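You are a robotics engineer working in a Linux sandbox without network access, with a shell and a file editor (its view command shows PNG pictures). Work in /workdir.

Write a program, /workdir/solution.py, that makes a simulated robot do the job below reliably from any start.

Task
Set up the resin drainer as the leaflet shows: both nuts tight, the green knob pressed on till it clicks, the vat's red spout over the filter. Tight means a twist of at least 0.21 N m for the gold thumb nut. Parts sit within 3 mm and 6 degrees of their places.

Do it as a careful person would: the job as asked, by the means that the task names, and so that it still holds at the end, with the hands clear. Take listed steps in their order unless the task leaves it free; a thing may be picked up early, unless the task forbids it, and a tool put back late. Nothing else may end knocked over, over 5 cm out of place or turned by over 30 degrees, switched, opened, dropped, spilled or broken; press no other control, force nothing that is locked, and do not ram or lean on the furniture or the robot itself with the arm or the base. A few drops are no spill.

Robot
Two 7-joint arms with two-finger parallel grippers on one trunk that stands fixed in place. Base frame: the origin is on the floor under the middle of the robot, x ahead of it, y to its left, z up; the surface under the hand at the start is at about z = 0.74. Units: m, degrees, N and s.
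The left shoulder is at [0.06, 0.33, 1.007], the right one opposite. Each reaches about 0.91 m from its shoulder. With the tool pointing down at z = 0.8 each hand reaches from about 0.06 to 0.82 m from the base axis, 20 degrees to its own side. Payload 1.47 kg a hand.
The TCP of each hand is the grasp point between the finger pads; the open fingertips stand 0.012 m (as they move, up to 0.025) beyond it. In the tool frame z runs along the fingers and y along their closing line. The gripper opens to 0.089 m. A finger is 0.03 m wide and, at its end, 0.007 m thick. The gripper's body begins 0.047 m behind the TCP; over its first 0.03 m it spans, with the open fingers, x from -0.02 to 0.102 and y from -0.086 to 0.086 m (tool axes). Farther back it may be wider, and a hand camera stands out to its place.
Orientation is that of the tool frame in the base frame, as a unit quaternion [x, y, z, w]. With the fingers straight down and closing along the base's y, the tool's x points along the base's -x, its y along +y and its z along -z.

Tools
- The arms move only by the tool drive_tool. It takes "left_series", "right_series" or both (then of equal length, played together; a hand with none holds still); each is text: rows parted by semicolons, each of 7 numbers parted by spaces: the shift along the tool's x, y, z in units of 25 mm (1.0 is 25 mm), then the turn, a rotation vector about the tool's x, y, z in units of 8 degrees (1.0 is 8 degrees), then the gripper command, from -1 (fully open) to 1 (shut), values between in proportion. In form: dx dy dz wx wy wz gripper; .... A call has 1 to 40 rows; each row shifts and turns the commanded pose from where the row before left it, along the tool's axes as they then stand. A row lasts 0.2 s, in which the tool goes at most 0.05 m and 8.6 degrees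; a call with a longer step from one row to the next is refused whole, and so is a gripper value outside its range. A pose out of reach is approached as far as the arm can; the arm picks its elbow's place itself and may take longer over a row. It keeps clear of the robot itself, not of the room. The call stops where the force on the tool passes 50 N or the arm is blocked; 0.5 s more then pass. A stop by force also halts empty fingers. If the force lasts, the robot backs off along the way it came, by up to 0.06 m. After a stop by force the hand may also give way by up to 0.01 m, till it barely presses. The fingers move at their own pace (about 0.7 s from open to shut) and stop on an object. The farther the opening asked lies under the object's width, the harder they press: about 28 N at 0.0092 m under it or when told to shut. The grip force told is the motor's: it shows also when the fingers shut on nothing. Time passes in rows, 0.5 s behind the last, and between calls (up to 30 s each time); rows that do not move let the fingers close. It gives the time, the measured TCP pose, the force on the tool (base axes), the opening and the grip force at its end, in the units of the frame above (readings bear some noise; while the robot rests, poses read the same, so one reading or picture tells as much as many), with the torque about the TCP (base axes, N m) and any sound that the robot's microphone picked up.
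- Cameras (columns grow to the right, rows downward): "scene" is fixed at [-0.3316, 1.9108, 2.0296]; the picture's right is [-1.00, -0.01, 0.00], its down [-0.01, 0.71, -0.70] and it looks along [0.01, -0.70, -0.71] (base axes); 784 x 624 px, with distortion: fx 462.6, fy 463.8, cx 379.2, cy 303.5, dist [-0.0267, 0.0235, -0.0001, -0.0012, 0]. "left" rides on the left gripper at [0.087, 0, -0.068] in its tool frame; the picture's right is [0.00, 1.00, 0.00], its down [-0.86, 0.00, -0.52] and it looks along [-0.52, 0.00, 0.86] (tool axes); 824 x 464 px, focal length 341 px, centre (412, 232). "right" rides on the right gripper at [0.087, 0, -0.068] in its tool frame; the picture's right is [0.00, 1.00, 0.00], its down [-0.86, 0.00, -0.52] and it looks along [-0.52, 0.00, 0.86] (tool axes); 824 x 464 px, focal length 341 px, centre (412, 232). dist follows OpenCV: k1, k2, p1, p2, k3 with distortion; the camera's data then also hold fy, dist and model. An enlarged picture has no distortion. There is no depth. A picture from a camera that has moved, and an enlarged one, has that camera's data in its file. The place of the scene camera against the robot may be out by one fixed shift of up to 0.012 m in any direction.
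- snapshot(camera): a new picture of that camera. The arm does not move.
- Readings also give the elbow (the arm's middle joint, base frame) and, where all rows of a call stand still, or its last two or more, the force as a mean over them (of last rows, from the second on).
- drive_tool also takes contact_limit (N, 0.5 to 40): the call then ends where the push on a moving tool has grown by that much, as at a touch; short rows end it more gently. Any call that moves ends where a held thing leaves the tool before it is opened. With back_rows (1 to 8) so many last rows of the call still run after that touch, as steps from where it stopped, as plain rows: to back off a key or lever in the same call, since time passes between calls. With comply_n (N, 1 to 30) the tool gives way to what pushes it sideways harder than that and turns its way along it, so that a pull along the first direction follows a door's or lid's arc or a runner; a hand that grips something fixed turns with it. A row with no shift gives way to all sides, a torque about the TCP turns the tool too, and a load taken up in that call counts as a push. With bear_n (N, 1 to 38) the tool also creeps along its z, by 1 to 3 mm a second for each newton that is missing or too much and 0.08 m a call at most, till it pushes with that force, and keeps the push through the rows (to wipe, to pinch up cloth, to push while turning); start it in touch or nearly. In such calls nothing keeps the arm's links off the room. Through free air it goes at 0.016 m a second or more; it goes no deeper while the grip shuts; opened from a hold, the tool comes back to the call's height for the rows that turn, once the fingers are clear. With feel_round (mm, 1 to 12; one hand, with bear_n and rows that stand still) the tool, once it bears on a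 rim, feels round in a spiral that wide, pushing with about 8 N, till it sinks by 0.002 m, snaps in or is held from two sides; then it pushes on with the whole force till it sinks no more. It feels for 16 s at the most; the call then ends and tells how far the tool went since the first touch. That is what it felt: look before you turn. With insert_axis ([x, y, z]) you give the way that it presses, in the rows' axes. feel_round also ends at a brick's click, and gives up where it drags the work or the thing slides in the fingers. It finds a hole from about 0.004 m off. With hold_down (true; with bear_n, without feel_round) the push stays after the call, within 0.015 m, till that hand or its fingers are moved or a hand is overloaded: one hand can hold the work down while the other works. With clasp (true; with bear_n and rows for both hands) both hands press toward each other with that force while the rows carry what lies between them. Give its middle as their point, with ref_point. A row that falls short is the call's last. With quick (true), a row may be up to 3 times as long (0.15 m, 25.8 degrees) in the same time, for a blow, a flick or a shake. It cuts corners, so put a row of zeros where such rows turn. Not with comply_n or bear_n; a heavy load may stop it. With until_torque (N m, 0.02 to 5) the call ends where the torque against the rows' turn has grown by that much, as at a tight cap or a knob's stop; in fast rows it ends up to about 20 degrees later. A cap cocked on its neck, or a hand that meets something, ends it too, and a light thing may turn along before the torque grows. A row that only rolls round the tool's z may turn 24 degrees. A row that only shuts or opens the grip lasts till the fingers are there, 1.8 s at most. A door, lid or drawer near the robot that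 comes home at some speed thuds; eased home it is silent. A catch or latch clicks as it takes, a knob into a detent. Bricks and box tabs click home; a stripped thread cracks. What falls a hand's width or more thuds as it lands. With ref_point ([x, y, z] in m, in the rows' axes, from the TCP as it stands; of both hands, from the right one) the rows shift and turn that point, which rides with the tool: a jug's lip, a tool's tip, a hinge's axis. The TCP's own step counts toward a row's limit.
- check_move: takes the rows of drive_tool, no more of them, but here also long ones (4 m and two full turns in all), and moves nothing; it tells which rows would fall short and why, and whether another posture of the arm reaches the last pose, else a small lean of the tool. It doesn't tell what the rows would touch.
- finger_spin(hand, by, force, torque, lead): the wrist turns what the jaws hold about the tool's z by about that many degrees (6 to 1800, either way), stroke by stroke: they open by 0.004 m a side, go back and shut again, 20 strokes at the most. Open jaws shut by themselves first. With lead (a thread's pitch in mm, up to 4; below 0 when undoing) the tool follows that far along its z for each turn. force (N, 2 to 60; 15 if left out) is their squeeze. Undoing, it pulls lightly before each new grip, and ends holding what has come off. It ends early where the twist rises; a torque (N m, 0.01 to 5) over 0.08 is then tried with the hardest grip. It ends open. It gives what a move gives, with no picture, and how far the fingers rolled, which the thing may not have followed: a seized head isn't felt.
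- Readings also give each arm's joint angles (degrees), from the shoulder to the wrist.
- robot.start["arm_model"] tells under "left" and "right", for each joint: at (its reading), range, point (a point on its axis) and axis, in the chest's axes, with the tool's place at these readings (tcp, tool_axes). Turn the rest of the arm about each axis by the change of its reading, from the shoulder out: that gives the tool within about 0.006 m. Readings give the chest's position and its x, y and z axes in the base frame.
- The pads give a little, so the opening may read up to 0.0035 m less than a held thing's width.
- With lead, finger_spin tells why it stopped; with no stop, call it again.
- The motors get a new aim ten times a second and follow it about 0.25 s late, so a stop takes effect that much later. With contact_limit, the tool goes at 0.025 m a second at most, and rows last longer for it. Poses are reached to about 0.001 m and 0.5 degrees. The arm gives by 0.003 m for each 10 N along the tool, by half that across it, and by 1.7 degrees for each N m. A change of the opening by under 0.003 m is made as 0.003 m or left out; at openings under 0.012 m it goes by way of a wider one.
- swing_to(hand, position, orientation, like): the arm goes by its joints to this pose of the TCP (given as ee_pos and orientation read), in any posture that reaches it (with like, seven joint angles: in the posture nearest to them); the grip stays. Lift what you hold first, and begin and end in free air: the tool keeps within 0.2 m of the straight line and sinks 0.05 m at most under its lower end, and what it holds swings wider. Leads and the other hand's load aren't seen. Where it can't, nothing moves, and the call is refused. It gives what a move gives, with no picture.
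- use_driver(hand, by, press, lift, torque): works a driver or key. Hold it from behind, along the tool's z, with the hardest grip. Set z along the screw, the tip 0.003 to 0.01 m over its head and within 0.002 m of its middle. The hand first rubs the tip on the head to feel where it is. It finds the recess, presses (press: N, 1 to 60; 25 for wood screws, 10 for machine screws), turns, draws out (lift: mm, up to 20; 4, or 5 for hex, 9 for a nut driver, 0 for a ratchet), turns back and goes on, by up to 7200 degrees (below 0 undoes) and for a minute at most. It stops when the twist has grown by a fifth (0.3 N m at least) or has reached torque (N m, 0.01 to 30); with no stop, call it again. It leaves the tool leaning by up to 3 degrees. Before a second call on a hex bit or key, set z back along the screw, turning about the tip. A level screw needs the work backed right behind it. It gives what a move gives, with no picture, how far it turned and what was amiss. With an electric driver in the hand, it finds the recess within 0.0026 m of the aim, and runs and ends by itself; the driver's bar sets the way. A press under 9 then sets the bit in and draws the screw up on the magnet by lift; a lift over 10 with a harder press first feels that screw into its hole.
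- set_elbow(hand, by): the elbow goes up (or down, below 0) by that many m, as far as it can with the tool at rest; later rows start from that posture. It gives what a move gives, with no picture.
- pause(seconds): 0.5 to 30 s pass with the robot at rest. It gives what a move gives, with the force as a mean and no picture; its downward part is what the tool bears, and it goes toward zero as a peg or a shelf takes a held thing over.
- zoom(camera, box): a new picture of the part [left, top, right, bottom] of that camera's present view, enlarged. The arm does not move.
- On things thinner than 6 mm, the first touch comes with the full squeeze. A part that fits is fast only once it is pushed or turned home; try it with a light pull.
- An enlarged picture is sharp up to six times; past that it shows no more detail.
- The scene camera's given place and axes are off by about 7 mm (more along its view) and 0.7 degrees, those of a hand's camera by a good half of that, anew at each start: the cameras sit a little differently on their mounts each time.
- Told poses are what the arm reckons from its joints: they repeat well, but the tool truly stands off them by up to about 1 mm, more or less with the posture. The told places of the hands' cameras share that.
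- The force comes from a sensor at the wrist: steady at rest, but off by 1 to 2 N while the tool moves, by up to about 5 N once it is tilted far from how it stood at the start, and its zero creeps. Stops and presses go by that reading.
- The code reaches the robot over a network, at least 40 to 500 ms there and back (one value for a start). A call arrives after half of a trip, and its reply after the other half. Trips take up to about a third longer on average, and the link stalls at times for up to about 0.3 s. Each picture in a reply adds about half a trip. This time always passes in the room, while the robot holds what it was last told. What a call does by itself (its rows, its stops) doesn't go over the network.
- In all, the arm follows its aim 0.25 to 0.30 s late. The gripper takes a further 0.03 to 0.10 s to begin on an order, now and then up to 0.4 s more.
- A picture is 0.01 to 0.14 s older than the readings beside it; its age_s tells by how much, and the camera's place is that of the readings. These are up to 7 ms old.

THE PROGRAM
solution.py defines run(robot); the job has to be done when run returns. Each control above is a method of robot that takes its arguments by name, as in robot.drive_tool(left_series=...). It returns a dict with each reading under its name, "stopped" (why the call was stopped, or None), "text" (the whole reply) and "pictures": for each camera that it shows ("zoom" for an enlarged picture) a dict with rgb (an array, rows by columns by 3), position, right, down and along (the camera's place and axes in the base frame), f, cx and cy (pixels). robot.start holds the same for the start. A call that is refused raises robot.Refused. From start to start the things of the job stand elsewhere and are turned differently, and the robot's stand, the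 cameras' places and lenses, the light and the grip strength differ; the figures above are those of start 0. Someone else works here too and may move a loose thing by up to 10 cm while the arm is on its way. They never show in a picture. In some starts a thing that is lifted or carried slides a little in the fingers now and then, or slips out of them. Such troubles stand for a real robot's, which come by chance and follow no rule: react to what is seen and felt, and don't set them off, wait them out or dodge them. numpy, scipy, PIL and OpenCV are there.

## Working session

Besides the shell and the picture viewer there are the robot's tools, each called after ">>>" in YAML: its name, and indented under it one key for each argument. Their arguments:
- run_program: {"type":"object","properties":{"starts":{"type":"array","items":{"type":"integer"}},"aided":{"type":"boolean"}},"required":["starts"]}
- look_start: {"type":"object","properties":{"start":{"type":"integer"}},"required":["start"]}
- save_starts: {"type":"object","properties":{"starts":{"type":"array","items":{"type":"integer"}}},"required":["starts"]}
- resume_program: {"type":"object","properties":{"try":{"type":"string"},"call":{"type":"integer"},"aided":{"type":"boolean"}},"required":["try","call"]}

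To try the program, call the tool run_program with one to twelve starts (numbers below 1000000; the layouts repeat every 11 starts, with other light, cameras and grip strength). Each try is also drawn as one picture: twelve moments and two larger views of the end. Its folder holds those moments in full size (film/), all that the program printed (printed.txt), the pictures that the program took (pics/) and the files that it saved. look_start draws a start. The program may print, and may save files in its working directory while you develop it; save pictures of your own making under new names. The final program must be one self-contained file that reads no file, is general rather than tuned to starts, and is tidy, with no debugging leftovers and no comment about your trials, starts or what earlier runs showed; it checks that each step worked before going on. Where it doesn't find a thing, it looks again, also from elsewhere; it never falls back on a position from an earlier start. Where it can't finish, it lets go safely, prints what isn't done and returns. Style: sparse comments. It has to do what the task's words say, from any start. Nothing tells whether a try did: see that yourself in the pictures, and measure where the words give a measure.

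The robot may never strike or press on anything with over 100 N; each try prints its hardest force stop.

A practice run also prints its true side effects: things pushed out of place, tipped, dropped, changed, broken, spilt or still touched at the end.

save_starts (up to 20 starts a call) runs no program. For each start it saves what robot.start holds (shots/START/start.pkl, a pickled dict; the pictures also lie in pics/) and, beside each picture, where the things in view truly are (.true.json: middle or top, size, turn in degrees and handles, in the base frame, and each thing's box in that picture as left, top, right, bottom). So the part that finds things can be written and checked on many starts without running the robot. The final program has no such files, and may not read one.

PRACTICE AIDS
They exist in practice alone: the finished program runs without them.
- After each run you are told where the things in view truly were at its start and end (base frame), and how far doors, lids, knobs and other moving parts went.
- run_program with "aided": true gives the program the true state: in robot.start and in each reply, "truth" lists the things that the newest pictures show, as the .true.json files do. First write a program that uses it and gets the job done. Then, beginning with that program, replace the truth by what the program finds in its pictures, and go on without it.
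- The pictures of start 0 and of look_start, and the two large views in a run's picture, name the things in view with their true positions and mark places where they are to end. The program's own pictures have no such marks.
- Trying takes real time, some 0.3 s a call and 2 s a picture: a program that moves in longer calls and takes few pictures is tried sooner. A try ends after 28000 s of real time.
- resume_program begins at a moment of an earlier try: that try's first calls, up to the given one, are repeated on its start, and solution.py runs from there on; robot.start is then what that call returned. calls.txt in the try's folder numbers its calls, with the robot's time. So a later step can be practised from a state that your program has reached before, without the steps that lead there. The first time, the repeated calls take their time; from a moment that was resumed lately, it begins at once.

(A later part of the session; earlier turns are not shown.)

```bash
cd /workdir && cat src/j_world.py src/i_fit.py
```

```text
# ---------------------------------------------------------------- what stands where

SEARCH_ORDER = ("leaflet", "cradle", "base", "block", "vat", "post1", "post2", "scraper", "funnel", "knob", "cap",
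                "filter", "spindle", "roll", "bottle", "nut1", "nut2")
IN_BLOCK = {"post": [mm(*at, 6) for at in BLOCK_HOLES], "scraper": [mm(104, -26, 6)]}


class World:
    """poses: the things that are not in a hand. on: what carries them. lost: where a missing thing last was."""

    def __init__(self):
        self.poses, self.on, self.lost, self.placed = {}, {}, {}, set()
        self.low, self.high = np.array([0.22, -0.55]), np.array([1.015, 0.5])

    def room(self):
        """The bench, the walls behind and beside it, and space for what is not found yet."""
        solids = [box(840, 1700, 700, 740, (620, 0)), box(100, 2000, 0, 2000, (self.high[0] * 1000 + 50, 0)),
                  box(2000, 100, 0, 2000, (600, self.low[1] * 1000 - 50))]
        if "leaflet" not in self.poses:
            solids.append(box(300, 800, 700, 1020, (900, -400)))
        if not self.poses:
            solids.append(box(820, 1500, 700, 950, (620, 0)))
        return solids

    def bodies(self, *without):
        return [(part(name).mesh, pose) for name, pose in self.poses.items() if name not in without]

    def loose(self):
        return [name for name in self.poses if name in SEATS and name not in self.placed]

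    def seat(self, name):
        parent = SEATS[name].parent
        return (self.poses[parent] if parent in self.placed or parent == "base" else self.seat(parent)) @ SEATS[name].at

    def entry(self, name):
        """The pose to lower a part to, so that it meets the mouth of its seat."""
        seat, depth = self.seat(name), SEATS[name].depth
        if name == "vat":
            return seat @ mm(0, 3.5)
        if name == "cradle":
            a, b = (apply(self.poses[post], STUD[None])[0] for post in ("post1", "post2"))
            return shift(*(a + b)[:2] / 2, seat[2, 3]) @ rot_z(np.degrees(np.arctan2(*(b - a)[1::-1])))
        if kind(name) == "nut":
            return shift(*apply(self.poses["post" + name[-1]], STUD[None])[0, :2], seat[2, 3] + THREAD)
        return shift(*(seat @ shift(0, 0, depth))[:2, 3], seat[2, 3]) @ rot_z(heading(self.poses["base"]))

    def under(self, name):
        """What a part rests on, from the base up."""
        if name == "base":
            return []
        posts = ["post1", "post2"] if name == "cradle" else ["post" + name[-1]] if kind(name) == "nut" else []
        return self.under(SEATS[name].parent)[:1 if kind(name) in ("nut", "vat") else 3] + [SEATS[name].parent] + posts

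    def sits(self, name):
        off = inverse(self.seat(name)) @ self.poses[name]
        highest = 0.0035 + THREAD * (kind(name) == "nut")
        return np.linalg.norm(off[:2, 3]) < 0.005 and -0.004 < off[2, 3] < highest and lean(off) < 6

    def move(self, name, pose):
        change = pose @ inverse(self.poses[name])
        for rider in [rider for rider, carrier in self.on.items() if carrier == name]:
            self.move(rider, change @ self.poses[rider])
        self.poses[name] = pose

    def take(self, name):
        self.on.pop(name, None)
        self.placed.discard(name)
        return self.poses.pop(name, None)

    def lose(self, name, pose):
        for rider in [rider for rider, carrier in self.on.items() if carrier == name]:
            self.lose(rider, self.poses[rider])
        self.take(name)
        self.lost[name] = middle(name, pose)

    def swap(self, a, b):
        for table in (self.poses, self.on, self.lost):
            table.update({{a: b, b: a}[name]: table.pop(name) for name in {a, b} if name in table})

    def measure_bench(self, views):
        green = cv2.morphologyEx((Ballot(views, ("bench",), {}).level(BENCH) > 0.3).astype(np.uint8),
                                 cv2.MORPH_OPEN, np.ones((3, 3), np.uint8))
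        labels, stats = cv2.connectedComponentsWithStats(green)[1:3]
        top = labels == 1 + stats[1:, cv2.CC_STAT_AREA].argmax()
        rows, columns = np.flatnonzero(top.sum(1) > 30), np.flatnonzero(top.sum(0) > 30)
        self.low, self.high = (CORNER + np.array([rows[k], columns[k]]) * CELL for k in (0, -1))

    def judge(self, guess, views):
        """How well the fitted thing explains the pictures: about 1 if it is there, under 0.5 if not."""
        others = self.bodies(guess.name)
        own, bench, seen = tint(guess.name, guess.pose, views, others)
        if kind(guess.name) == "post":
            return guess.support() + 0.2 * (1 - bench)
        score = (guess.support() + 0.2) * min(1.0, 0.3 + 1.4 * own) * (1 - bench) * min(1.0, seen / 12)
        return score * (0.75 + 0.25 * spout_shows(guess.pose, views, others)) if guess.name == "vat" else score

    def overlaps(self, name, pose):
        balls = skin_balls(name, pose)[:, None]
        return any((Obstacle(part(known).solids, at).gaps(balls) < -0.005).mean() > 0.1 for known, at in self.poses.items())

    def taken(self, name, pose):
        return any(kind(known) == kind(name) and apart(at, pose) < 0.015 for known, at in self.poses.items())

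    def find(self, name, views, near=None, enough=0.6):
        """Look for a thing anywhere on the bench, or within 0.14 m of near. Notes its pose if it is found."""
        self.take(name)
        thing, others = part(name), self.bodies()
        cells = CORNER + np.stack(np.mgrid[:CELLS[0], :CELLS[1]], -1) * CELL
        allowed = ((cells > self.low + 0.01) & (cells < self.high - 0.01)).all(2)
        if near is not None:
            allowed &= np.linalg.norm(cells - near[:2], axis=2) < 0.14

        def guesses():
            parent = SEATS[name].parent if name in SEATS else None
            if self.lost.get(name) is not None and (parent in self.placed or parent == "base" and parent in self.poses):
                seat = self.entry(name) if kind(name) == "nut" else self.seat(name)
                yield parent, 0.0, [Guess(name, seat, (2, 2, 2, 1.5, 1.5, 2), seat)]
            if kind(name) in IN_BLOCK and "block" in self.poses:
                places = [self.poses["block"] @ at for at in IN_BLOCK[kind(name)]]
                yield "block", 0.0, [Guess(name, pose, (1.5, 1.5, 0, 1.5, 1.5, 2), pose) for pose in places]
            ballot, slack = Ballot(views, thing.colours, self.poses), max(6, 90 * thing.mesh.radius)
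            for k, rest in enumerate(thing.rests):
                places = [pose for score, pose in ballot.candidates(name, rest, allowed, 8) if score > 0.1]
                if name == "vat":
                    places = [pose @ rot_z(turn) for pose in places[:3] for turn in (0, 180)]
                yield None, 0.06 * (k > 0), [
                    Guess(name, pose, (slack, slack, 0, 0, 0, 4), shift(*middle(name, pose))) for pose in places]

        best, found = enough, None
        for carrier, handicap, group in guesses():
            for guess in group:
                if best < 0.97 and (carrier or not self.overlaps(name, guess.pose)):
                    score = self.judge(fit(guess, views, others, 0.004), views) - handicap
                    if score > best and not (carrier and self.taken(name, guess.pose)):
                        best, found = score, (guess.pose, carrier)
            if best > 0.85:
                break
        if found:
            self.poses[name], self.on[name] = found
            self.lost.pop(name, None)
            if found[1] not in (None, "block") and self.sits(name):
                self.placed.add(name)
        return best * bool(found)

    def follow(self, name, views):
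        """Find a thing that has left its place, or note it as lost."""
        old = self.poses[name]
        if self.find(name, views, middle(name, old), 0.8):
            new, self.poses[name] = self.poses[name], old
            self.move(name, new)
        else:
            self.lose(name, old)

    def refit(self, name, views, slack=None):
        """Fit a known thing anew. Tells whether it is still there, or None if too little of it shows."""
        pose, others = self.poses[name], self.bodies(name)
        if name in self.placed:
            pose = pose if slack or kind(name) in ("nut", "knob") else self.seat(name)
            guess = Guess(name, pose, slack or SEATS[name].play, pose)
        elif self.on.get(name) == "block":
            guess = Guess(name, pose, slack or (1, 1, 0, 1, 1, 1.5), pose)
        else:
            turn = min(4.0, 0.15 / part(name).mesh.radius)
            guess = Guess(name, pose, slack or (2.5, 2.5, 0, 0, 0, turn), shift(*middle(name, pose)))
        fit(guess, views, others)
        own, bench, seen = tint(name, guess.pose, views, others)
        if sum(len(outline.local) for outline in guess.outlines) < 25:
            return None
        support = guess.support()
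        there = bool(support > 0.33 and (seen < 8 or kind(name) == "post" or (bench < 0.35 and own > 0.25)))
        if there:
            self.move(name, guess.pose)
        return there

    def gone(self, name, views):
        """Whether bare bench shows where the thing should be."""
        bench, seen = tint(name, self.poses[name], views, self.bodies(name))[1:]
        return kind(name) != "post" and seen >= 15 and bench > 0.5

    @staticmethod
    def finger_guess(views):
        """The open fingers, which stand out where the brightest of several pictures is taken."""
        first, brightest = views[0], np.max([view.rgb for view in views], axis=(0, 3))
        dark = np.percentile(brightest[380:], 15)
        flat = np.clip((brightest - dark) * 2 + 120, 120, 220).astype(np.uint8)
        view = View(dict(first.picture, rgb=np.dstack([flat] * 3)), first.lens, first.tool, WIDEST, first.arm[:0])
        view.screens = []
        for slack in (6, 3, 0.5):
            guess = fit(Guess("fingers", view.tool, (slack, slack, slack, 0, 0, 0), view.tool), [view], [], 0.003)
            view.lens.mount = inverse(view.told) @ view.tool @ inverse(guess.pose) @ view.camera
        guess = Guess("fingers", view.tool, (0.15, 0.15, 0.15, 0, 0, 0), view.tool)
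        guess.trace([view], [])
        return guess

    def calibrate(self, views, fingers, names):
        """Fit a camera's mount to its own fingers and to the things that it saw from several sides."""
        guesses = [Guess(name, self.poses[name], (4, 4, 0, 0, 0, 2)) for name in names]
        for reaches in ((0.005, 0.004, 0.003), (0.002, 0.002, 0.0015)):
            for guess in guesses:
                guess.trace(views, self.bodies(guess.name))
            settle(guesses + [fingers], reaches, [views[0].lens])

    def survey(self, views):
        groups = [[view for view in views if view.lens is lens] for lens in {view.lens: 0 for view in views}]
        fingers = [self.finger_guess(group) for group in groups]
        self.measure_bench(views)
        for names, enough in ((SEARCH_ORDER[:5], 0.3), (SEARCH_ORDER, 0.6)):
            for name in names:
                self.find(name, views, enough=0.3 if name == "leaflet" else enough)
            for group, guess in zip(groups, fingers):
                self.calibrate(group, guess, [name for name in SEARCH_ORDER[1:5] if name in self.poses])
        self.lost = {name: None for name in SEARCH_ORDER[1:] if name not in self.poses}
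# ---------------------------------------------------------------- fitting shapes to pictures

UNITS = np.array([0.001] * 3 + [np.pi / 180] * 3)


class Guess:
    """A thing's pose and its slack: mm along, then degrees about, the axes of a frame."""

    def __init__(self, name, pose, slack, about=None):
        self.name, self.part, self.pose = name, part(name), pose
        about = shift(*pose[:3, 3]) if about is None else about
        self.origin, self.moved = about[:3, 3].copy(), np.zeros(6)
        self.basis = np.kron(np.eye(2), about[:3, :3]) * slack * UNITS
        if self.part.round:
            axis = pose[:3, 2]
            if np.linalg.norm(np.cross(axis, self.origin - pose[:3, 3])) < 0.005:
                self.basis[3:] -= np.outer(axis, axis) @ self.basis[3:]
        self.outlines, self.doubt = [], np.eye(6)

    def nudge(self, step):
        move = self.basis @ step
        self.pose = shift(*self.origin) @ twist(move) @ shift(*-self.origin) @ self.pose
        self.origin, self.moved = self.origin + move[:3], self.moved + step

    def trace(self, views, others):
        outlines = (Outline(view, self.part.mesh, self.pose, others) for view in views if view.faces(self.part.mesh, self.pose))
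        self.outlines = [outline for outline in outlines if len(outline.local) >= 8]

    def search(self):
        """Try a grid over the three freedoms that show most, and go to where the edges lie best."""
        if not self.outlines:
            return
        lever = np.hstack([np.ones(3), np.full(3, 0.7 * self.part.mesh.radius)])
        for outline in self.outlines:
            outline.scan(self.pose, 3 * np.linalg.norm(self.basis * lever[:, None], 2))
        slopes = [outline.jacobian(self.origin) @ self.basis for outline in self.outlines]
        stacked = np.concatenate(slopes)
        gains, ways = np.linalg.svd(stacked / np.sqrt(len(stacked)), full_matrices=False)[1:]
        pitch = max(1.0, (np.prod(np.maximum(5 * gains[:3], 1.5)) / 6000) ** (1 / 3))
        ticks = [np.arange(-int(2.5 * gain / pitch), int(2.5 * gain / pitch) + 1) * pitch / max(gain, 1e-6)
                 for gain in gains[:3]]
        steps = np.stack(np.meshgrid(*ticks), -1).reshape(-1, 3) @ ways[:3]
        total, skip = np.zeros(len(steps)), len(stacked) // 900 + 1
        for outline, slope in zip(self.outlines, slopes):
            merit = cv2.GaussianBlur(outline.merit()[::skip], (9, 1), 0.6 * pitch)
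            at = np.clip(steps @ slope[::skip].T + outline.pixels + 0.5, 0, 2 * outline.pixels).astype(np.int32)
            total += merit[np.arange(len(merit)), at].sum(1)
        self.nudge(steps[(total * skip / len(stacked) - 0.004 * ((steps + self.moved) ** 2).sum(1)).argmax()])

    def support(self, rival=None):
        """The share of the visible outline that lies on edges; with a rival, only where the two differ."""
        hits = [np.zeros(0 if rival is None else 3)]
        for outline in self.outlines:
            outline.scan(self.pose, 0.002)
            offset, weight = outline.nearest()
            near = 1.0 + 0.0006 * outline.scale
            counts = near > 0
            if rival:
                counts = np.abs(((apply(rival.pose, outline.local) - outline.world) * outline.slope).sum(1)) > 1.3 * near
            hits.append((weight * (np.abs(offset) < near))[counts])
        hits = np.concatenate(hits)
        return hits.sum() / max(len(hits), 1)

    def error(self, point):
        """How far a point of the thing may still be off, in m."""
        arm = apply(self.pose, np.array([point]))[0] - self.origin
        moves = self.basis[:3] + np.cross(self.basis[3:].T, arm).T
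        return np.sqrt(np.trace(moves @ self.doubt @ moves.T))


def settle(guesses, reaches, lenses=()):
    """Least squares on the edges, for the guesses and for the mounts of the lenses."""
    mount_slack = np.array([4, 4, 4, 0.5, 0.5, 0.5]) * UNITS
    size = 6 * (len(guesses) + len(lenses))
    for reach in reaches:
        rows, offsets, weights, noises = [np.zeros((0, size))], [[]], [[]], [[]]
        for k, guess in enumerate(guesses):
            for outline in guess.outlines:
                outline.scan(guess.pose, reach)
                offset, weight = outline.nearest()
                row = np.zeros((len(offset), size // 6, 6))
                row[:, k] = outline.jacobian(guess.origin) @ guess.basis
                if outline.view.lens in lenses:
                    camera = outline.view.camera
                    row[:, len(guesses) + lenses.index(outline.view.lens)] = (
                        -outline.jacobian(camera[:3, 3]) @ np.kron(np.eye(2), camera[:3, :3]) * mount_slack)
                rows.append(row.reshape(-1, size))
                offsets.append(offset)
                weights.append(weight * min(0.5, np.sqrt(12 / len(offset))))
                noises.append(np.hypot(0.4, max(0.0003, reach / 8) * outline.scale))
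        rows, offsets, weights, noises = (np.concatenate(v) for v in (rows, offsets, weights, noises))
        rows, offsets = rows / noises[:, None], offsets / noises
        moved = np.concatenate([guess.moved for guess in guesses] + [
            np.concatenate([lens.mount[:3, 3], turn_between(np.eye(4), lens.mount)]) / mount_slack for lens in lenses])
        step = np.zeros(size)
        for _ in range(4):
            weighted = rows.T * (weights / (1 + (offsets - rows @ step) ** 2 / 3) ** 1.5)
            doubt = np.linalg.inv(weighted @ rows + np.eye(size))
            step = doubt @ (weighted @ offsets - moved)
        for k, guess in enumerate(guesses):
            guess.nudge(step[6 * k:6 * k + 6])
            guess.doubt = doubt[6 * k:6 * k + 6, 6 * k:6 * k + 6]
        for lens, change in zip(lenses, step.reshape(-1, 6)[len(guesses):]):
            lens.mount = lens.mount @ twist(change * mount_slack)


def fit(guess, views, others, first=0.002):
    guess.trace(views, others)
    guess.search()
    guess.trace(views, others)
    settle([guess], (first, 0.002, 0.0015))
    return guess


def tint(name, pose, views, others):
    """Of the thing's visible surface: the shares in its own colours and in the bench's, and its size in points."""
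    thing, own, bench = part(name), [], []
    for view in views:
        points = apply(pose, thing.skin[((view.eye(pose) - thing.skin) * thing.facing).sum(1) > 0.3 * np.linalg.norm(view.eye(pose))])
        uv, depth = view.project(points)
        uv = uv[view.inside(uv, 1) & (depth > 0.03) & ~view.hidden(points, others)]
        where = tuple(uv.round().astype(int).T[::-1])
        own.append(view.colour(thing.colours, where))
        bench.append(view.colour(("bench",), where))
    own, bench = np.concatenate(own), np.concatenate(bench)
    return (own.mean(), bench.mean(), len(own)) if len(own) else (0.0, 0.0, 0)


def spout_shows(pose, views, others):
    """Whether there is red where the vat, lying so, has its spout: from 0 to 1."""
    points = apply(pose, SPOUT + np.mgrid[-0.009:0.009:5j, -0.003:0.003:3j, 0:0:1j].reshape(3, -1).T)
    red = [0.0]
    for view in views:
        uv = view.project(points)[0]
        uv = uv[view.inside(uv, 1) & ~view.hidden(points, others + [(PARTS["vat"].mesh, pose)])]
        if len(uv) > 5:
            red.append(view.colour(("red", "pink", "orange"), tuple(uv.round().astype(int).T[::-1])).mean())
    return min(1.0, 2 * max(red))


# ---------------------------------------------------------------- finding things by their colour

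CORNER, CELL, CELLS = np.array([0.1, -0.9]), 0.005, (210, 360)


class Ballot:
    """The pictures' votes on where in space a colour is, known things left out."""

    def __init__(self, views, colours, known):
        self.views, self.sheets = views, []
        for view in views:
            valid = 1 - view.cover(view.screens, view.arm)
            for name, pose in known.items():
                if view.faces(part(name).mesh, pose):
                    cover = view.cover([(part(name).mesh, pose)])
                    valid *= 1 - cover * (1 if name == "leaflet" else view.colour(part(name).colours))
            vote = 0.65 * view.colour(colours) + 0.35 * (1 - view.colour(("bench",))) * (colours != ("bench",))
            self.sheets.append(np.dstack([vote * valid, valid]))

    def level(self, z):
        votes = sum(view.plan(sheet, z, CORNER, CELL, CELLS) for view, sheet in zip(self.views, self.sheets))
        return (votes[..., 0] / (votes[..., 1] + 0.4)).astype(np.float32)

    def candidates(self, name, rest, allowed, count):
        """The places where the thing's shape, resting so, holds most votes: (score, pose)."""
        thing = part(name)
        points = apply(rest, thing.mesh.points)
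        low, high = points[:, 2].min(), points[:, 2].max()
        layers = int(np.clip((high - low) / 0.012, 2, 5))
        heights = low + (np.arange(layers) + 0.5) / layers * (high - low)
        half = int(np.hypot(*points[:, :2].T).max() / CELL) + 5
        grid = np.mgrid[-half:half + 1, -half:half + 1].reshape(2, -1).T * CELL
        solid = Obstacle(thing.solids, rest)
        gaps = np.array([solid.gaps(np.column_stack([grid, np.full(len(grid), z), np.zeros(len(grid))])[:, None])
                         for z in heights]).reshape(layers, 2 * half + 1, -1)
        body = (gaps < 0.001).astype(np.float32)
        around = cv2.floodFill((gaps.min(0) < 0.004).astype(np.uint8), None, (0, 0), 2)[1] == 2
        halo = around & (gaps.min(0) < 0.018)
        kernels = (body / body.sum() - halo / halo.sum() / layers).astype(np.float32)
        levels = [self.level(BENCH + z) for z in heights]
        upright = abs(rest[2, 2]) > 0.999
        yaws = [0] if thing.round and upright else np.arange(0, 360, 7.5 if half > 20 else 15)
        scores = np.array([allowed * sum(
            cv2.filter2D(level, -1, cv2.warpAffine(kernel, cv2.getRotationMatrix2D((half, half), yaw, 1), kernel.shape))
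            for level, kernel in zip(levels, kernels)) for yaw in yaws])
        found = []
        for _ in range(count):
            k, i, j = np.unravel_index(scores.argmax(), scores.shape)
            found.append((scores[k, i, j], shift(*CORNER + np.array([i, j]) * CELL, BENCH) @ rot_z(yaws[k]) @ rest))
            near = max(4, half // 3)
            scores[np.abs(wrap(np.array(yaws) - yaws[k])) < 50, max(i - near, 0):i + near, max(j - near, 0):j + near] = 0
        return found
```

>>> resume_program:
  try: "013_start4"
  call: 397
  aided: true

```text
start 4: the program ran to its end; ended at 547 s after 10 calls; force stops 0; side effects: ds cradle is still touched; picture: runs/016_start4/film.png
truly, at the start (base frame, m): drainer base middle [0.55, 0.09, 0.761], turned -14.0 degrees; square post middle [0.673, 0.455, 0.837], turned -90.0 degrees; square post middle [0.673, 0.39, 0.837], turned -90.0 degrees; small brown bottle middle [0.916, 0.247, 0.79], turned 89.0 degrees; blue funnel middle [0.836, 0.396, 0.767], turned 145.0 degrees; pink filter middle [0.476, 0.292, 0.759], turned -96.0 degrees; yellow cradle middle [0.43, -0.165, 0.769], turned 71.0 degrees; small black vat middle [0.698, -0.252, 0.754], turned -13.0 degrees; orange scraper middle [0.598, 0.267, 0.808], turned -90.0 degrees; red bottle top middle [0.753, 0.488, 0.749], turned 110.0 degrees; wooden spindle middle [0.67, -0.065, 0.812], turned -127.0 degrees; short paper roll middle [0.487, 0.486, 0.795], turned 174.0 degrees; gold thumb nut middle [0.747, -0.44, 0.747], turned 163.0 degrees; gold thumb nut middle [0.68, -0.428, 0.747], turned -151.0 degrees; green knob middle [0.808, 0.24, 0.749], turned 11.0 degrees; wooden parts block middle [0.628, 0.365, 0.757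], turned -90.0 degrees
truly, at the end (base frame, m): drainer base middle [0.55, 0.09, 0.761], turned -14.0 degrees; square post middle [0.649, 0.106, 0.846], turned -105.0 degrees; square post middle [0.471, 0.152, 0.846], turned 166.0 degrees; small brown bottle middle [0.54, 0.051, 0.804], turned -1.0 degrees; blue funnel middle [0.54, 0.05, 0.863], turned 131.0 degrees; pink filter middle [0.541, 0.05, 0.883], turned -95.0 degrees; yellow cradle middle [0.556, 0.115, 0.946], turned -15.0 degrees; small black vat middle [0.698, -0.252, 0.754], turned -13.0 degrees; orange scraper middle [0.426, 0.08, 0.816], turned 165.0 degrees; red bottle top middle [0.469, 0.052, 0.781], turned -90.0 degrees; short paper roll middle [0.638, 0.027, 0.825], turned 89.0 degrees; gold thumb nut middle [0.747, -0.44, 0.747], turned 163.0 degrees; gold thumb nut middle [0.68, -0.428, 0.747], turned -151.0 degrees; green knob middle [0.637, 0.027, 0.896], turned -33.0 degrees; wooden parts block middle [0.628, 0.365, 0.757], turned -90.0 degrees
plain3 514.3 [  0.2  -0.4 -23.7] [-0.1 -0.1 -0. ] [-0.1, 0.1, 1.1] [-0.04, 0.15, 0.02] stopped in row 16 (left hand): the force on the tool changed by as much as was asked; the commanded pose now lies on the row's line, as far along as the tool go 
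comply 522.0 [  1.3  -0.4 -23.8] [-0.3 -0.  -0.2] [-1.0, 0.5, 0.3] [-0.05, -0.24, 0.01] stopped in row 18 (left hand): the force on the tool changed by as much as was asked; the commanded pose now lies on the row's line, as far along as the tool go 
plain3 530.1 [  0.4   0.  -23.6] [-0.1 -0.1 -0. ] [-0.5, 0.8, 0.3] [-0.09, 0.08, 0.01] stopped in row 16 (left hand): the force on the tool changed by as much as was asked; the commanded pose now lies on the row's line, as far along as the tool go 
feel 547.3 [  0.9  -0.6 -23.9] [-0.3 -0.1 -1. ] [0.0, 0.3, 6.1] None clock: 547.3
left_ee_pos: [0.5685, 0.1603, 0.9474]
left_orientation: [-0.605, 0.796, -0.001, 0.0]
left_ft_force: [0.0, 0.3, 6.1]
left_mean force: [-0.35, 0.41, 4.56]
left_moment: [-0.07, 0.12, 0.06]
left_opening: 0.0699
left_grasp_force: 28.0
left_joint angles: [19.5, 13.4, -1.2, 103.5, 0.4, 63.0, -87.3]
left_elbow: [0.173, 0.291, 1.28]
right_ee_pos: [0.2698, -0.3999, 1.1596]
right_orientation: [0.976, -0.217, 0.001,
[(' cradle', [0.556, 0.115, 0.946], 1)]
```

>>> resume_program:
  try: "013_start4"
  call: 439
  aided: true

```text
start 4: the program ran to its end; ended at 591 s after 10 calls; force stops 0; side effects: ds nut1 is still touched; picture: runs/017_start4/film.png
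truly, at the start (base frame, m): drainer base middle [0.55, 0.09, 0.761], turned -14.0 degrees; square post middle [0.673, 0.455, 0.837], turned -90.0 degrees; square post middle [0.673, 0.39, 0.837], turned -90.0 degrees; small brown bottle middle [0.916, 0.247, 0.79], turned 89.0 degrees; blue funnel middle [0.836, 0.396, 0.767], turned 145.0 degrees; pink filter middle [0.476, 0.292, 0.759], turned -96.0 degrees; yellow cradle middle [0.43, -0.165, 0.769], turned 71.0 degrees; small black vat middle [0.698, -0.252, 0.754], turned -13.0 degrees; orange scraper middle [0.598, 0.267, 0.808], turned -90.0 degrees; red bottle top middle [0.753, 0.488, 0.749], turned 110.0 degrees; wooden spindle middle [0.67, -0.065, 0.812], turned -127.0 degrees; short paper roll middle [0.487, 0.486, 0.795], turned 174.0 degrees; gold thumb nut middle [0.747, -0.44, 0.747], turned 163.0 degrees; gold thumb nut middle [0.68, -0.428, 0.747], turned -151.0 degrees; green knob middle [0.808, 0.24, 0.749], turned 11.0 degrees; wooden parts block middle [0.628, 0.365, 0.757], turned -90.0 degrees
truly, at the end (base frame, m): drainer base middle [0.55, 0.09, 0.761], turned -14.0 degrees; square post middle [0.649, 0.106, 0.845], turned -104.0 degrees; square post middle [0.471, 0.152, 0.846], turned 165.0 degrees; small brown bottle middle [0.54, 0.051, 0.804], turned -1.0 degrees; blue funnel middle [0.54, 0.05, 0.863], turned 131.0 degrees; pink filter middle [0.541, 0.05, 0.883], turned -95.0 degrees; yellow cradle middle [0.557, 0.116, 0.946], turned -15.0 degrees; small black vat middle [0.698, -0.252, 0.754], turned -13.0 degrees; orange scraper middle [0.426, 0.08, 0.816], turned 165.0 degrees; red bottle top middle [0.469, 0.052, 0.781], turned -90.0 degrees; short paper roll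 middle [0.638, 0.027, 0.825], turned 89.0 degrees; gold thumb nut middle [0.747, -0.44, 0.747], turned 163.0 degrees; gold thumb nut middle [0.472, 0.152, 0.939], turned -61.0 degrees; green knob middle [0.637, 0.027, 0.896], turned -33.0 degrees; wooden parts block middle [0.628, 0.365, 0.757], turned -90.0 degrees
plain3 560.8 [-0.2  0.2 -8.1] [ 0.  -0.1  0. ] [-0.1, 0.1, 0.3] [-0.01, 0.02, 0.01] stopped in row 6 (right hand): the force on the tool changed by as much as was asked; the commanded pose now lies on the row's line, as far along as the tool go 
comply 567.0 [ 1.   0.2 -8.2] [ 0.3 -0.3 -0.1] [0.0, 0.1, -0.3] [0.05, -0.01, 0.0] stopped in row 11 (right hand): the force on the tool changed by as much as was asked; the commanded pose now lies on the row's line, as far along as the tool g 
plain3 573.4 [-0.5 -0.1 -8.2] [ 0.3 -0.2 -0.1] [0.0, 0.1, -1.6] [-0.03, 0.01, 0.01] stopped in row 8 (right hand): the force on the tool changed by as much as was asked; the commanded pose now lies on the row's line, as far along as the tool go 
feel 590.6 [-0.6  0.9 -9.3] [-0.2 -0.4 -0.9] [-0.3, -0.6, 2.5] None clock: 590.6
left_ee_pos: [0.2708, 0.3997, 1.16]
left_orientation: [0.94, -0.341, 0.0, 0.0]
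left_ft_force: [-0.2, 0.1, -0.3]
left_mean force: [-0.3, 0.13, -0.05]
left_moment: [-0.02, -0.06, 0.01]
left_opening: 0.0803
left_grasp_force: 0.0
left_joint angles: [-3.5, -45.5, -7.2, 121.3, -5.3, 103.9, -49.7]
left_elbow: [-0.1119, 0.326, 1.25]
right_ee_pos: [0.4699, 0.1519, 0.9606]
right_orientation: [0.992, 0.123, -0.002,
[('umb nut', [0.472, 0.152, 0.939], 0)]
```

>>> resume_program:
  try: "013_start0"
  call: 277
  aided: true

```text
start 0: the program ran to its end; ended at 474 s after 10 calls; force stops 0; side effects: ds spindle is still touched; picture: runs/018_start0/film.png
truly, at the start (base frame, m): drainer base middle [0.581, -0.031, 0.761], turned -170.0 degrees; square post middle [0.686, 0.344, 0.837], turned -85.0 degrees; square post middle [0.692, 0.279, 0.837], turned -85.0 degrees; small brown bottle middle [0.667, 0.438, 0.79], turned 94.0 degrees; blue funnel middle [0.833, 0.351, 0.767], turned -92.0 degrees; pink filter middle [0.45, 0.399, 0.759], turned -104.0 degrees; yellow cradle middle [0.48, -0.299, 0.769], turned 39.0 degrees; small black vat middle [0.694, -0.259, 0.754], turned 3.0 degrees; orange scraper middle [0.628, 0.15, 0.808], turned -85.0 degrees; red bottle top middle [0.914, 0.29, 0.749], turned 10.0 degrees; wooden spindle middle [0.493, 0.109, 0.812], turned 172.0 degrees; short paper roll middle [0.468, 0.274, 0.795], turned -84.0 degrees; gold thumb nut middle [0.704, -0.437, 0.747], turned 164.0 degrees; gold thumb nut middle [0.614, -0.451, 0.747], turned -177.0 degrees; green knob middle [0.803, -0.052, 0.749], turned 52.0 degrees; wooden parts block middle [0.649, 0.25, 0.757], turned -85.0 degrees
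truly, at the end (base frame, m): drainer base middle [0.581, -0.031, 0.761], turned -170.0 degrees; square post middle [0.686, 0.344, 0.837], turned -84.0 degrees; square post middle [0.31, 0.319, 0.831], turned -165.0 degrees; small brown bottle middle [0.574, 0.008, 0.804], turned 43.0 degrees; blue funnel middle [0.351, 0.16, 0.767], turned 179.0 degrees; pink filter middle [0.45, 0.399, 0.759], turned -104.0 degrees; yellow cradle middle [0.48, -0.299, 0.769], turned 39.0 degrees; small black vat middle [0.694, -0.259, 0.754], turned 3.0 degrees; orange scraper middle [0.688, 0.029, 0.816], turned -170.0 degrees; red bottle top middle [0.636, 0.035, 0.763], turned 35.0 degrees; wooden spindle middle [0.474, -0.011, 0.826], turned 151.0 degrees; short paper roll middle [0.468, 0.274, 0.795], turned -84.0 degrees; green knob middle [0.803, -0.052, 0.749], turned 52.0 degrees; wooden parts block middle [0.65, 0.25, 0.757], turned -84.0 degrees
plain3 438.8 [-0.7  0.6 -5.8] [ 0.2 -0.5  0. ] [-0.3, 0.5, -0.8] [0.0, -0.02, 0.0] stopped in row 5 (left hand): the force on the tool changed by as much as was asked; the commanded pose now lies on the row's line, as far along as the tool got 
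comply 446.6 [  0.5   0.  -19.6] [ 0.2  0.  -0. ] [-0.3, 0.6, -0.6] [-0.06, 0.01, 0.0] stopped in row 16 (left hand): the force on the tool changed by as much as was asked; the commanded pose now lies on the row's line, as far along as the tool go 
plain3 455.4 [  0.5   0.3 -19.6] [-0.4  0.1 -0. ] [-0.1, 0.5, 0.5] [-0.01, -0.03, 0.0] stopped in row 15 (left hand): the force on the tool changed by as much as was asked; the commanded pose now lies on the row's line, as far along as the tool go 
feel 472.8 [ -2.    0.1 -19.9] [-0.4 -1.3 -0.4] [4.7, 1.9, 4.1] None clock: 472.8
left_ee_pos: [0.474, -0.0103, 0.866]
left_orientation: [0.842, -0.539, 0.014, 0.001]
left_ft_force: [4.7, 1.9, 4.1]
left_mean force: [-0.44, 0.51, 5.12]
left_moment: [0.06, -0.48, 0.04]
left_opening: 0.0316
left_grasp_force: 27.8
left_joint angles: [33.2, 18.0, 6.7, 111.8, -2.8, 48.7, -23.8]
left_elbow: [0.1741, 0.2481, 1.27]
right_ee_pos: [0.2709, -0.3994, 1.1594]
right_orientation: [0.945, -0.326, 0.0,
[('spindle', [0.474, -0.011, 0.826], 1)]
```

```bash
cd /workdir && cat src/d_parts.py src/h_rig.py
```

```text
# ---------------------------------------------------------------- the kit

def box(dx, dy, low, high, at=(0, 0), corner=0.0, under=np.eye(4)):
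    """A solid to keep clear of: (pose, half sizes and corner radius)."""
    return (under @ shift(at[0] / 1000, at[1] / 1000, (low + high) / 2000),
            np.array([dx / 2, dy / 2, (high - low) / 2, corner]) / 1000)


def drum(radius, low, high, at=(0, 0)):
    return box(2 * radius, 2 * radius, low, high, at, radius)


def mm(x=0.0, y=0.0, z=0.0):
    return shift(x / 1000, y / 1000, z / 1000)


class Grip:
    """A way to hold a part: the tool's pose in the part's frame once the fingers are shut on it."""

    def __init__(self, width, low, tilt, cost=0.0, at=np.eye(4), beyond=18.0):
        self.width, self.tilt = width / 1000, tilt
        self.wide, self.loose = min(self.width + 0.016, WIDEST), min(self.width + 0.01, WIDEST)
        self.cost = cost + abs(tilt) / 30
        sin = np.sin(np.radians(tilt))
        tips = mm(beyond * sin, 0, low + 15 * abs(sin)) @ hand_down(0, tilt)
        self.pose = at @ tips @ shift(0, 0, -fingertip(self.width))


def grips(width, low, tilts, cost=0.0, **place):
    return [Grip(width, low, tilt, cost, **place) for tilt in tilts]


def shallow(width, low):
    """Grips that reach only just past the axis, for a part that lies on its side."""
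    return grips(width, low, (45, -45, 55, -55), 1.0, beyond=3)


class Part:
    """symmetry: how many turns about z look alike. rests: its poses on the bench, upright first."""

    def __init__(self, colours, pieces, solids, symmetry=1, holds=(), rests=()):
        mesh = (Mesh if solids else Wire)(*pieces)
        self.colours, self.mesh, self.solids = colours, mesh, solids
        self.symmetry, self.grips = symmetry, list(holds)
        self.round = symmetry > 4
        self.rests = [np.eye(4)]
        for turn in rests:
            x, y, _ = turn[:3, :3] @ mesh.middle
            self.rests.append(shift(-x, -y, -apply(turn, mesh.points)[:, 2].min()) @ turn)
        self.skin, self.facing = mesh.scatter(160)


def hole(radius, z, at):
    return lathe((radius + 0.5, z), (radius, z), (radius, z - 3), at=at)


def socket(dx, dy, inner_x, inner_y, top, at):
    return stack((0, 0, 14), (dx, dy, 14), (dx, dy, top), (inner_x, inner_y, top), (inner_x, inner_y, 14), at=at)


def ring(outer, inner, top, at):
    return lathe((0, 14), (outer, 14), (outer, top), (inner, top), (inner, 14), at=at)


SLOT, PEG, BOTTLE_RING, SPINDLE_RING = (-118, -40), (-66, -56), (0, -40), (100, -40)
SOCKETS = ((-92, 40), (92, 40))
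BLOCK_HOLES = ((-85, 45), (-20, 45))
RAMP = mm(0, -60.0, 9.4) @ rot_x(25)
ROUND = 24
TILTS = (0, 15, -15, 30, -30, 45, -45, -55, 65, -65, -78, 90, -90)
MILD, STEEP = TILTS[:7], (65, -65, 90, -90)
ON_SIDE, HEAD_DOWN = rot_y(-90), rot_y(180)

PARTS = {
    "base": Part(
        ("grey", "black"),
        [stack((0, 0, 0), (280, 160, 0), (280, 160, 11.5), (279.3, 159.3, 12.8), (277.5, 157.5, 13.7), (275, 155, 14),
               (0, 0, 14)),
         socket(16, 62, 4.7, 51.3, 41.6, SLOT), lathe((0, 14), (13, 14), (13, 22.8), (0, 22.8), at=PEG),
         ring(32, 29, 26, BOTTLE_RING), ring(30.1, 16.3, 30, SPINDLE_RING),
         *[socket(32, 32, 20.7, 20.7, 35.6, at) for at in SOCKETS]],
        [box(280, 160, 0, 14), box(16, 62, 12, 42, SLOT), drum(13, 12, 23, PEG), drum(32, 12, 26, BOTTLE_RING),
         drum(30, 12, 30, SPINDLE_RING), *[box(32, 32, 12, 36, at) for at in SOCKETS]]),
    "block": Part(
        ("wood", "cream"),
        [brick(250, 150, 0, 34), hole(28, 34, (15, -38)), hole(10.4, 34, (-80, -38)), hole(17, 34, (45, 45))],
        [box(250, 150, 0, 34)]),
    "scraper": Part(
        ("orange",),
        [stack((0, 0, 0), (4, 49.5, 0), (4, 49.5, 36.6), (4, 20.6, 56.3), (0, 0, 56.3)),
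         bar((0, 0, 0, 56.3), (9.4, 18.2, 1, 56.3), (12.4, 21.2, 2.5, 58.3), (12.4, 21.2, 2.5, 121.8),
             (10.9, 19.7, 2, 123.2), (8.4, 17.2, 1, 123.8), (0, 0, 0, 123.8))],
        [box(4, 50, 0, 54), box(12, 21, 54, 124)], 2,
        grips(12.6, 84, TILTS, at=rot_z(90)) + grips(21.2, 84, MILD, 1.5)
        + grips(21.2, 64, (45, -45, 65, -65, 90, -90), 1.5, beyond=-8), [rot_y(-92)]),
    "cap": Part(
        ("red",), [lathe((0, 16), (14.2, 16), (14.2, 0), (16.5, 0), (16.5, 18.2), (0, 18.2))],
        [drum(16.5, 0, 18.2)], ROUND, grips(33, 3.5, TILTS) + shallow(33, 2), [ON_SIDE, HEAD_DOWN]),
    "spindle": Part(
        ("wood",), [lathe((0, 0), (16, 0), (16, 127.8), (13.1, 132), (6, 132), (6, 140.6), (4.5, 143), (0, 143))],
        [drum(16, 0, 132), drum(6, 132, 143)], ROUND,
        grips(32, 88, TILTS, beyond=12) + shallow(32, 72) + grips(32, 58, STEEP, 1, beyond=7), [ON_SIDE]),
    "bottle": Part(
        ("black", "white"), [lathe((0, 0), (27.1, 0), (27.1, 69.6), (13.6, 79.8), (13.6, 100), (10.1, 100), (10.1, 60))],
        [drum(27, 0, 72), drum(20, 72, 78), drum(13.5, 78, 100)], ROUND,
        grips(54, 42, TILTS) + grips(27, 82, TILTS, 0.8), [ON_SIDE]),
    "funnel": Part(
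        ("blue",),
        [lathe((0, 0), (9.4, 0), (9.4, 17.8), (15, 17.8), (15, 20.9), (11.7, 20.9), (30, 45), (30, 55), (27.6, 55),
               (27.6, 46), (8, 21))],
        [drum(9, 0, 18), drum(15, 18, 27), drum(21, 27, 34), drum(26, 34, 40), drum(30, 40, 55)], ROUND,
        grips(60, 38, TILTS) + shallow(60, 33) + grips(30, -8, (65, -65), 1, beyond=7), [rot_y(-65), HEAD_DOWN]),
    "roll": Part(
        ("white",), [lathe((17.4, 0), (29, 0), (29, 110), (17.4, 110), (17.4, 0))], [drum(29, 0, 110)], ROUND,
        grips(58, 72, TILTS) + grips(58, 42, STEEP, 1), [ON_SIDE]),
    "knob": Part(
        ("lime",), [lathe((0, 11), (6.2, 11), (6.2, 0), (21, 0), (21, 10.8), (19, 16), (10, 18), (0, 18.7))],
        [drum(21, 0, 18)], ROUND, grips(42, 3, TILTS) + shallow(42, 2), [HEAD_DOWN, ON_SIDE]),
    "filter": Part(
        ("pink",),
        [lathe((0, 0), (10, 0), (24, 18), (27, 18), (27, 27), (30.1, 27), (30.1, 38.2), (24.2, 38.2), (24.2, 18.5),
               (0, 5))],
        [drum(18, 0, 10), drum(27, 10, 27), drum(30, 27, 38)], ROUND, grips(60, 29, TILTS), [rot_y(-47), HEAD_DOWN]),
    "post": Part(
        ("wood", "grey", "black"),
        [brick(19.4, 19.4, 0, 161.7), lathe((0, 161.7), (3.8, 161.7), (3.8, 183), (0, 183), sides=18)],
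        [box(20, 20, 0, 162), drum(4, 162, 184)], 4,
        grips(20, 126, TILTS, beyond=7) + grips(20, 85, (45, -45, *STEEP), 1, beyond=-4), [ON_SIDE]),
    "cradle": Part(
        ("yellow",),
        [brick(214, 36, 0, 7.6)] + [piece for s in (1, -1) for piece in (
            hole(4.7, 7.6, (s * 92, 0)), brick(4.8, 26.8, 7.6, 55, (s * 49.5, 0)),
            slab([(-60, 0), (45, 0), (45, 58.3), (-60, 9.4)], s * 28.5, 13),
            slab([(-74, 0), (-60, 0), (-60, 9.4), (-65.9, 22), (-74, 18.7)], s * 28.5, 13))],
        [box(214, 36, 0, 8)] + [solid for s in (1, -1) for solid in (
            box(5, 27, 0, 55, (s * 49.5, 0)), box(13, 14, 0, 22, (s * 28.5, -67)),
            box(13, 35, 0, 25, (s * 28.5, -42.5)), box(13, 35, 0, 42, (s * 28.5, -7.5)),
            box(13, 35, 0, 58, (s * 28.5, 27.5)))], 1,
        [grip for yaw in (90, 270) for grip in grips(70, 14, MILD, at=mm(0, 32) @ rot_z(yaw), beyond=0)]
        + [grip for yaw in (0, 180) for grip in grips(36, 2.5, (0,), 1.0, at=rot_z(yaw))]
        + [grip for yaw in (90, 270) for s in (1, -1)
           for grip in grips(13, 22, MILD, 1.5, at=mm(s * 28.5, 30) @ rot_z(yaw), beyond=0)]),
    "nut": Part(
        ("wood", "yellow", "orange"), [lathe((4, 0), (8.4, 0), (8.4, 4.6), (13.8, 4.6), (13.8, 14.5), (4, 14.5), (4, 0))],
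        [drum(14, 0, 14)], ROUND, grips(27.3, 5, TILTS) + shallow(27.3, 2), [ON_SIDE]),
    "vat": Part(
        ("black", "grey"),
        [stack((0, 0, 0), (91.8, 140, 0), (91.8, 140, 27.7), (68.2, 116.2, 27.7), (68.2, 116.2, 3.3), (0, 0, 3.3)),
         brick(26, 13, 15, 17.6, (0, -76.5))],
        [box(92, 140, 0, 3.3), box(26, 13, 12, 22, (0, -76.5))]
        + [solid for s in (1, -1) for solid in (box(12, 140, 0, 27, (s * 40, 0)), box(92, 12, 0, 27, (0, s * 64)))], 1,
        [grip for yaw in (0, 180) for grip in grips(12, 7, (0, 15, -15), 0.5, at=mm(0, 64) @ rot_z(yaw), beyond=0)]
        + [grip for yaw in (90, 270) for s in (1, -1) for y, cost in ((30, 0.2), (0, 0), (-30, 0.2)) for grip in grips(
            12, 7, (0, 25, -25, 45, -45, 55, -55), cost, at=mm(s * 40, y) @ rot_z(yaw), beyond=0)],
        [HEAD_DOWN]),
    "leaflet": Part(
        ("white",), [slab([(-100, 2), (-98, 2), (50, 260), (48, 260)], 0, 421)],
        [box(430, 20, 0, 308, under=mm(0, -97) @ rot_x(-29.5)), box(430, 200, 0, 25), box(430, 130, 0, 140, (0, 35))]),
    "fingers": Part(
        ("black",),
        [np.array(line) * [1, s, 1] for s in (1, -1) for line in (
            [(-14.4, 44.45, -25), (-14.4, 44.45, 10.9), (13, 44.45, 10.9)],
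            [(14.25, 47, 11.4), (14.25, 52.4, 11.4), (14.25, 52.4, 0)], [(12.2, 55.2, -4), (12.2, 55.2, -23)])], []),
}


class Seat:
    """A part's place on its parent, how deep it goes in (mm), and its play there (mm and degrees)."""

    def __init__(self, parent, at, depth, play):
        self.parent, self.at, self.depth, self.play = parent, at, depth / 1000, play


SEATS = {
    "cap": Seat("base", mm(*PEG, 14), 9, (1, 1, 0.5, 0.5, 0.5, 0)),
    "scraper": Seat("base", mm(*SLOT, 14), 28, (0.5, 0.7, 0.5, 1.5, 1.5, 1)),
    "bottle": Seat("base", mm(*BOTTLE_RING, 14), 12, (1, 1, 0, 0, 0, 0)),
    "spindle": Seat("base", mm(*SPINDLE_RING, 14), 16, (0.4, 0.4, 0, 0.6, 0.6, 0)),
    "funnel": Seat("bottle", mm(z=82), 18, (1, 1, 0.3, 0.7, 0.7, 0)),
    "roll": Seat("spindle", mm(z=16), 127, (1, 1, 0.3, 0.4, 0.4, 0)),
    "filter": Seat("funnel", mm(z=28), 27, (0.7, 0.7, 0.3, 0.7, 0.7, 0)),
    "knob": Seat("spindle", mm(z=132.2), 11, (1, 1, 0.5, 0, 0, 0)),
    "post1": Seat("base", mm(*SOCKETS[0], 14), 22, (0.3, 0.3, 0, 0.8, 0.8, 1.2)),
    "post2": Seat("base", mm(*SOCKETS[1], 14), 22, (0.3, 0.3, 0, 0.8, 0.8, 1.2)),
    "cradle": Seat("base", mm(0, 40, 176), 21, (2, 2, 0.5, 0.8, 0.3, 1.2)),
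    "nut1": Seat("cradle", mm(-92, 0, 7.7), 14, (1, 1, 0.5, 0, 0, 0)),
    "nut2": Seat("cradle", mm(92, 0, 7.7), 14, (1, 1, 0.5, 0, 0, 0)),
    "vat": Seat("cradle", RAMP @ mm(0, 70, 0), 25, (1, 2, 0.4, 0.4, 0.4, 1)),
}
STUD, THREAD, LEAD, SPOUT = np.array([0, 0, 0.183]), 0.008, 0.00125, np.array([0, -0.0765, 0.018])


def kind(name):
    return name.rstrip("12")


def part(name):
    return PARTS[kind(name)]


def alike(name, pose):
    """All poses of the thing that come to the same."""
    count = part(name).symmetry
    return pose @ rot_z(np.arange(count) * 360 / count)


def middle(name, pose):
    return apply(pose, part(name).mesh.middle[None])[0]


def skin_balls(name, pose):
    return np.column_stack([apply(pose, part(name).skin), np.full(len(part(name).skin), 0.002)])


# ---------------------------------------------------------------- the robot

class Rig:
    """The robot's calls, in terms of poses."""

    def __init__(self, robot):
        self.robot, self.state = robot, dict(robot.start)
        chest = frame(self.state["chest position"], np.array(self.state["chest axes"]).T)
        self.chain = {hand: Chain(self.state["arm_model"][hand], chest) for hand in HANDS}
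        self.lens = {hand: Lens() for hand in HANDS}
        self.asked = {hand: self.opening(hand) for hand in HANDS}
        self.heard, self.last = "", {}

    def call(self, name, **arguments):
        try:
            reply = getattr(self.robot, name)(**arguments)
        except self.robot.Refused as refusal:
            raise Trouble(f"{name} was refused: {refusal}") from None
        self.state.update(reply)
        self.heard += str(reply.get("heard") or "")
        return reply

    def tool(self, hand):
        return frame(self.state[hand + "_ee_pos"], Rotation.from_quat(self.state[hand + "_orientation"]).as_matrix())

    def joints(self, hand):
        return np.array(self.state[hand + "_joint angles"], float)

    def opening(self, hand):
        return float(self.state[hand + "_opening"])

    def force(self, hand):
        return np.array(self.state[hand + "_ft_force"], float)

    def twist_about(self, hand, centre):
        """The torque on the tool about the upright through a point."""
        return self.state[hand + "_moment"][2] + np.cross(self.tool(hand)[:3, 3] - centre, self.force(hand))[2]

    def clicked(self):
        return "snap" in self.heard or "click" in self.heard

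    def balls(self, hand, joints=None, every=1):
        links = self.chain[hand].links(self.joints(hand) if joints is None else joints)
        return np.concatenate([arm_balls(links), carried(links[3], gripper_balls(WIDEST)[::every])])

    def view(self, hand, picture):
        return View(picture, self.lens[hand], self.tool(hand), self.opening(hand), self.balls(other(hand)))

    def snapshot(self, hand):
        self.last[hand] = self.view(hand, self.call("snapshot", camera=hand)["pictures"][hand])
        return self.last[hand]

    def zoom(self, hand, point, half):
        """An enlarged picture of what lies within half (m) of a point, in the view that the hand has now."""
        last = self.last[hand]
        uv, depth = last.project(apply(last.tool @ inverse(self.tool(hand)), point[None])[0])
        size = np.clip(half * last.f / depth, last.size[1] / 11, last.size[1] / 2) * last.size / last.size[1]
        centre = np.clip(uv, size, last.size - size)
        box = [int(v) for v in (*centre - size, *centre + size)]
        return self.view(hand, self.call("zoom", camera=hand, box=box)["pictures"]["zoom"])

    def rows(self, hand, steps, **options):
        """Play (shift, turn) steps, given along the tool's axes."""
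        grip = np.clip(1 - 2 * self.asked[hand] / WIDEST, -1, 1)
        text = ";".join(" ".join(f"{v:.4f}" for v in (*step[:3] / 0.025, *np.degrees(step[3:]) / 8, grip))
                        for step in np.asarray(steps, float))
        return self.call("drive_tool", **{hand + "_series": text}, **options)

    def drive(self, hand, *goals, speed=0.1, rest=0, **options):
        """Straight lines through the goals."""
        here, steps = self.tool(hand), []
        for goal in goals:
            turn = turn_between(here, goal)
            count = int(max(apart(here, goal) / (0.2 * speed), np.degrees(np.linalg.norm(turn)) / 5)) + 1
            for k in range(count):
                along = blend(here, goal, k / count)[:3, :3].T @ (goal[:3, 3] - here[:3, 3])
                steps.append(np.concatenate([along, turn]) / count)
            here = goal
        steps += [np.zeros(6)] * rest
        for first in range(0, len(steps), 40):
            reply = self.rows(hand, steps[first:first + 40], **options)
            if reply["stopped"]:
                break
        return reply

    def circle(self, hand, centre, degrees, rise, step=None, **options):
        """Turn the tool about the upright through centre. Tells how far it went, and whether it was stopped."""
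        start = self.tool(hand)
        upright = lean(start) > 177 and np.linalg.norm(start[:2, 3] - centre[:2]) < 0.003
        count = int(abs(degrees) / (step or (18 if upright else 7))) + 1
        if upright:
            row = np.array([0, 0, -rise, 0, 0, -np.radians(degrees)]) / count
        else:
            move = inverse(start) @ shift(*centre + Z * rise / count) @ rot_z(degrees / count) @ shift(*-centre) @ start
            row = np.concatenate([move[:3, 3], turn_between(np.eye(4), move)])
        for first in range(0, count, 40):
            stopped = self.rows(hand, [row] * min(40, count - first), **options)["stopped"]
            if stopped:
                break
        went = heading(self.tool(hand) @ inverse(start))
        return degrees / 2 + wrap(went - degrees / 2), bool(stopped)

    def jaws(self, hand, opening):
        self.asked[hand] = min(opening, WIDEST)
        return self.rows(hand, np.zeros((1, 6)))

    def swing(self, hand, goal):
        """To a posture, in legs short enough for the arm to keep to the line in joint space."""
        chain, start = self.chain[hand], self.joints(hand)
        path = chain.tool(start + (goal - start) * np.linspace(0, 1, 21)[:, None])[:, :3, 3]
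        line = path[0] + (path[-1] - path[0]) * np.linspace(0, 1, 21)[:, None]
        if np.linalg.norm(path - line, axis=1).max() > 0.14 or path[:, 2].min() < min(path[[0, -1], 2]) - 0.03:
            self.swing(hand, (start + goal) / 2)
            return self.swing(hand, goal)
        pose = chain.tool(goal)
        reply = self.call("swing_to", hand=hand, position=pose[:3, 3].tolist(), like=goal.tolist(),
                          orientation=Rotation.from_matrix(pose[:3, :3]).as_quat().tolist())
        if reply["stopped"]:
            raise Trouble(f"the {hand} arm stopped: {reply['stopped']}")
        return reply
```

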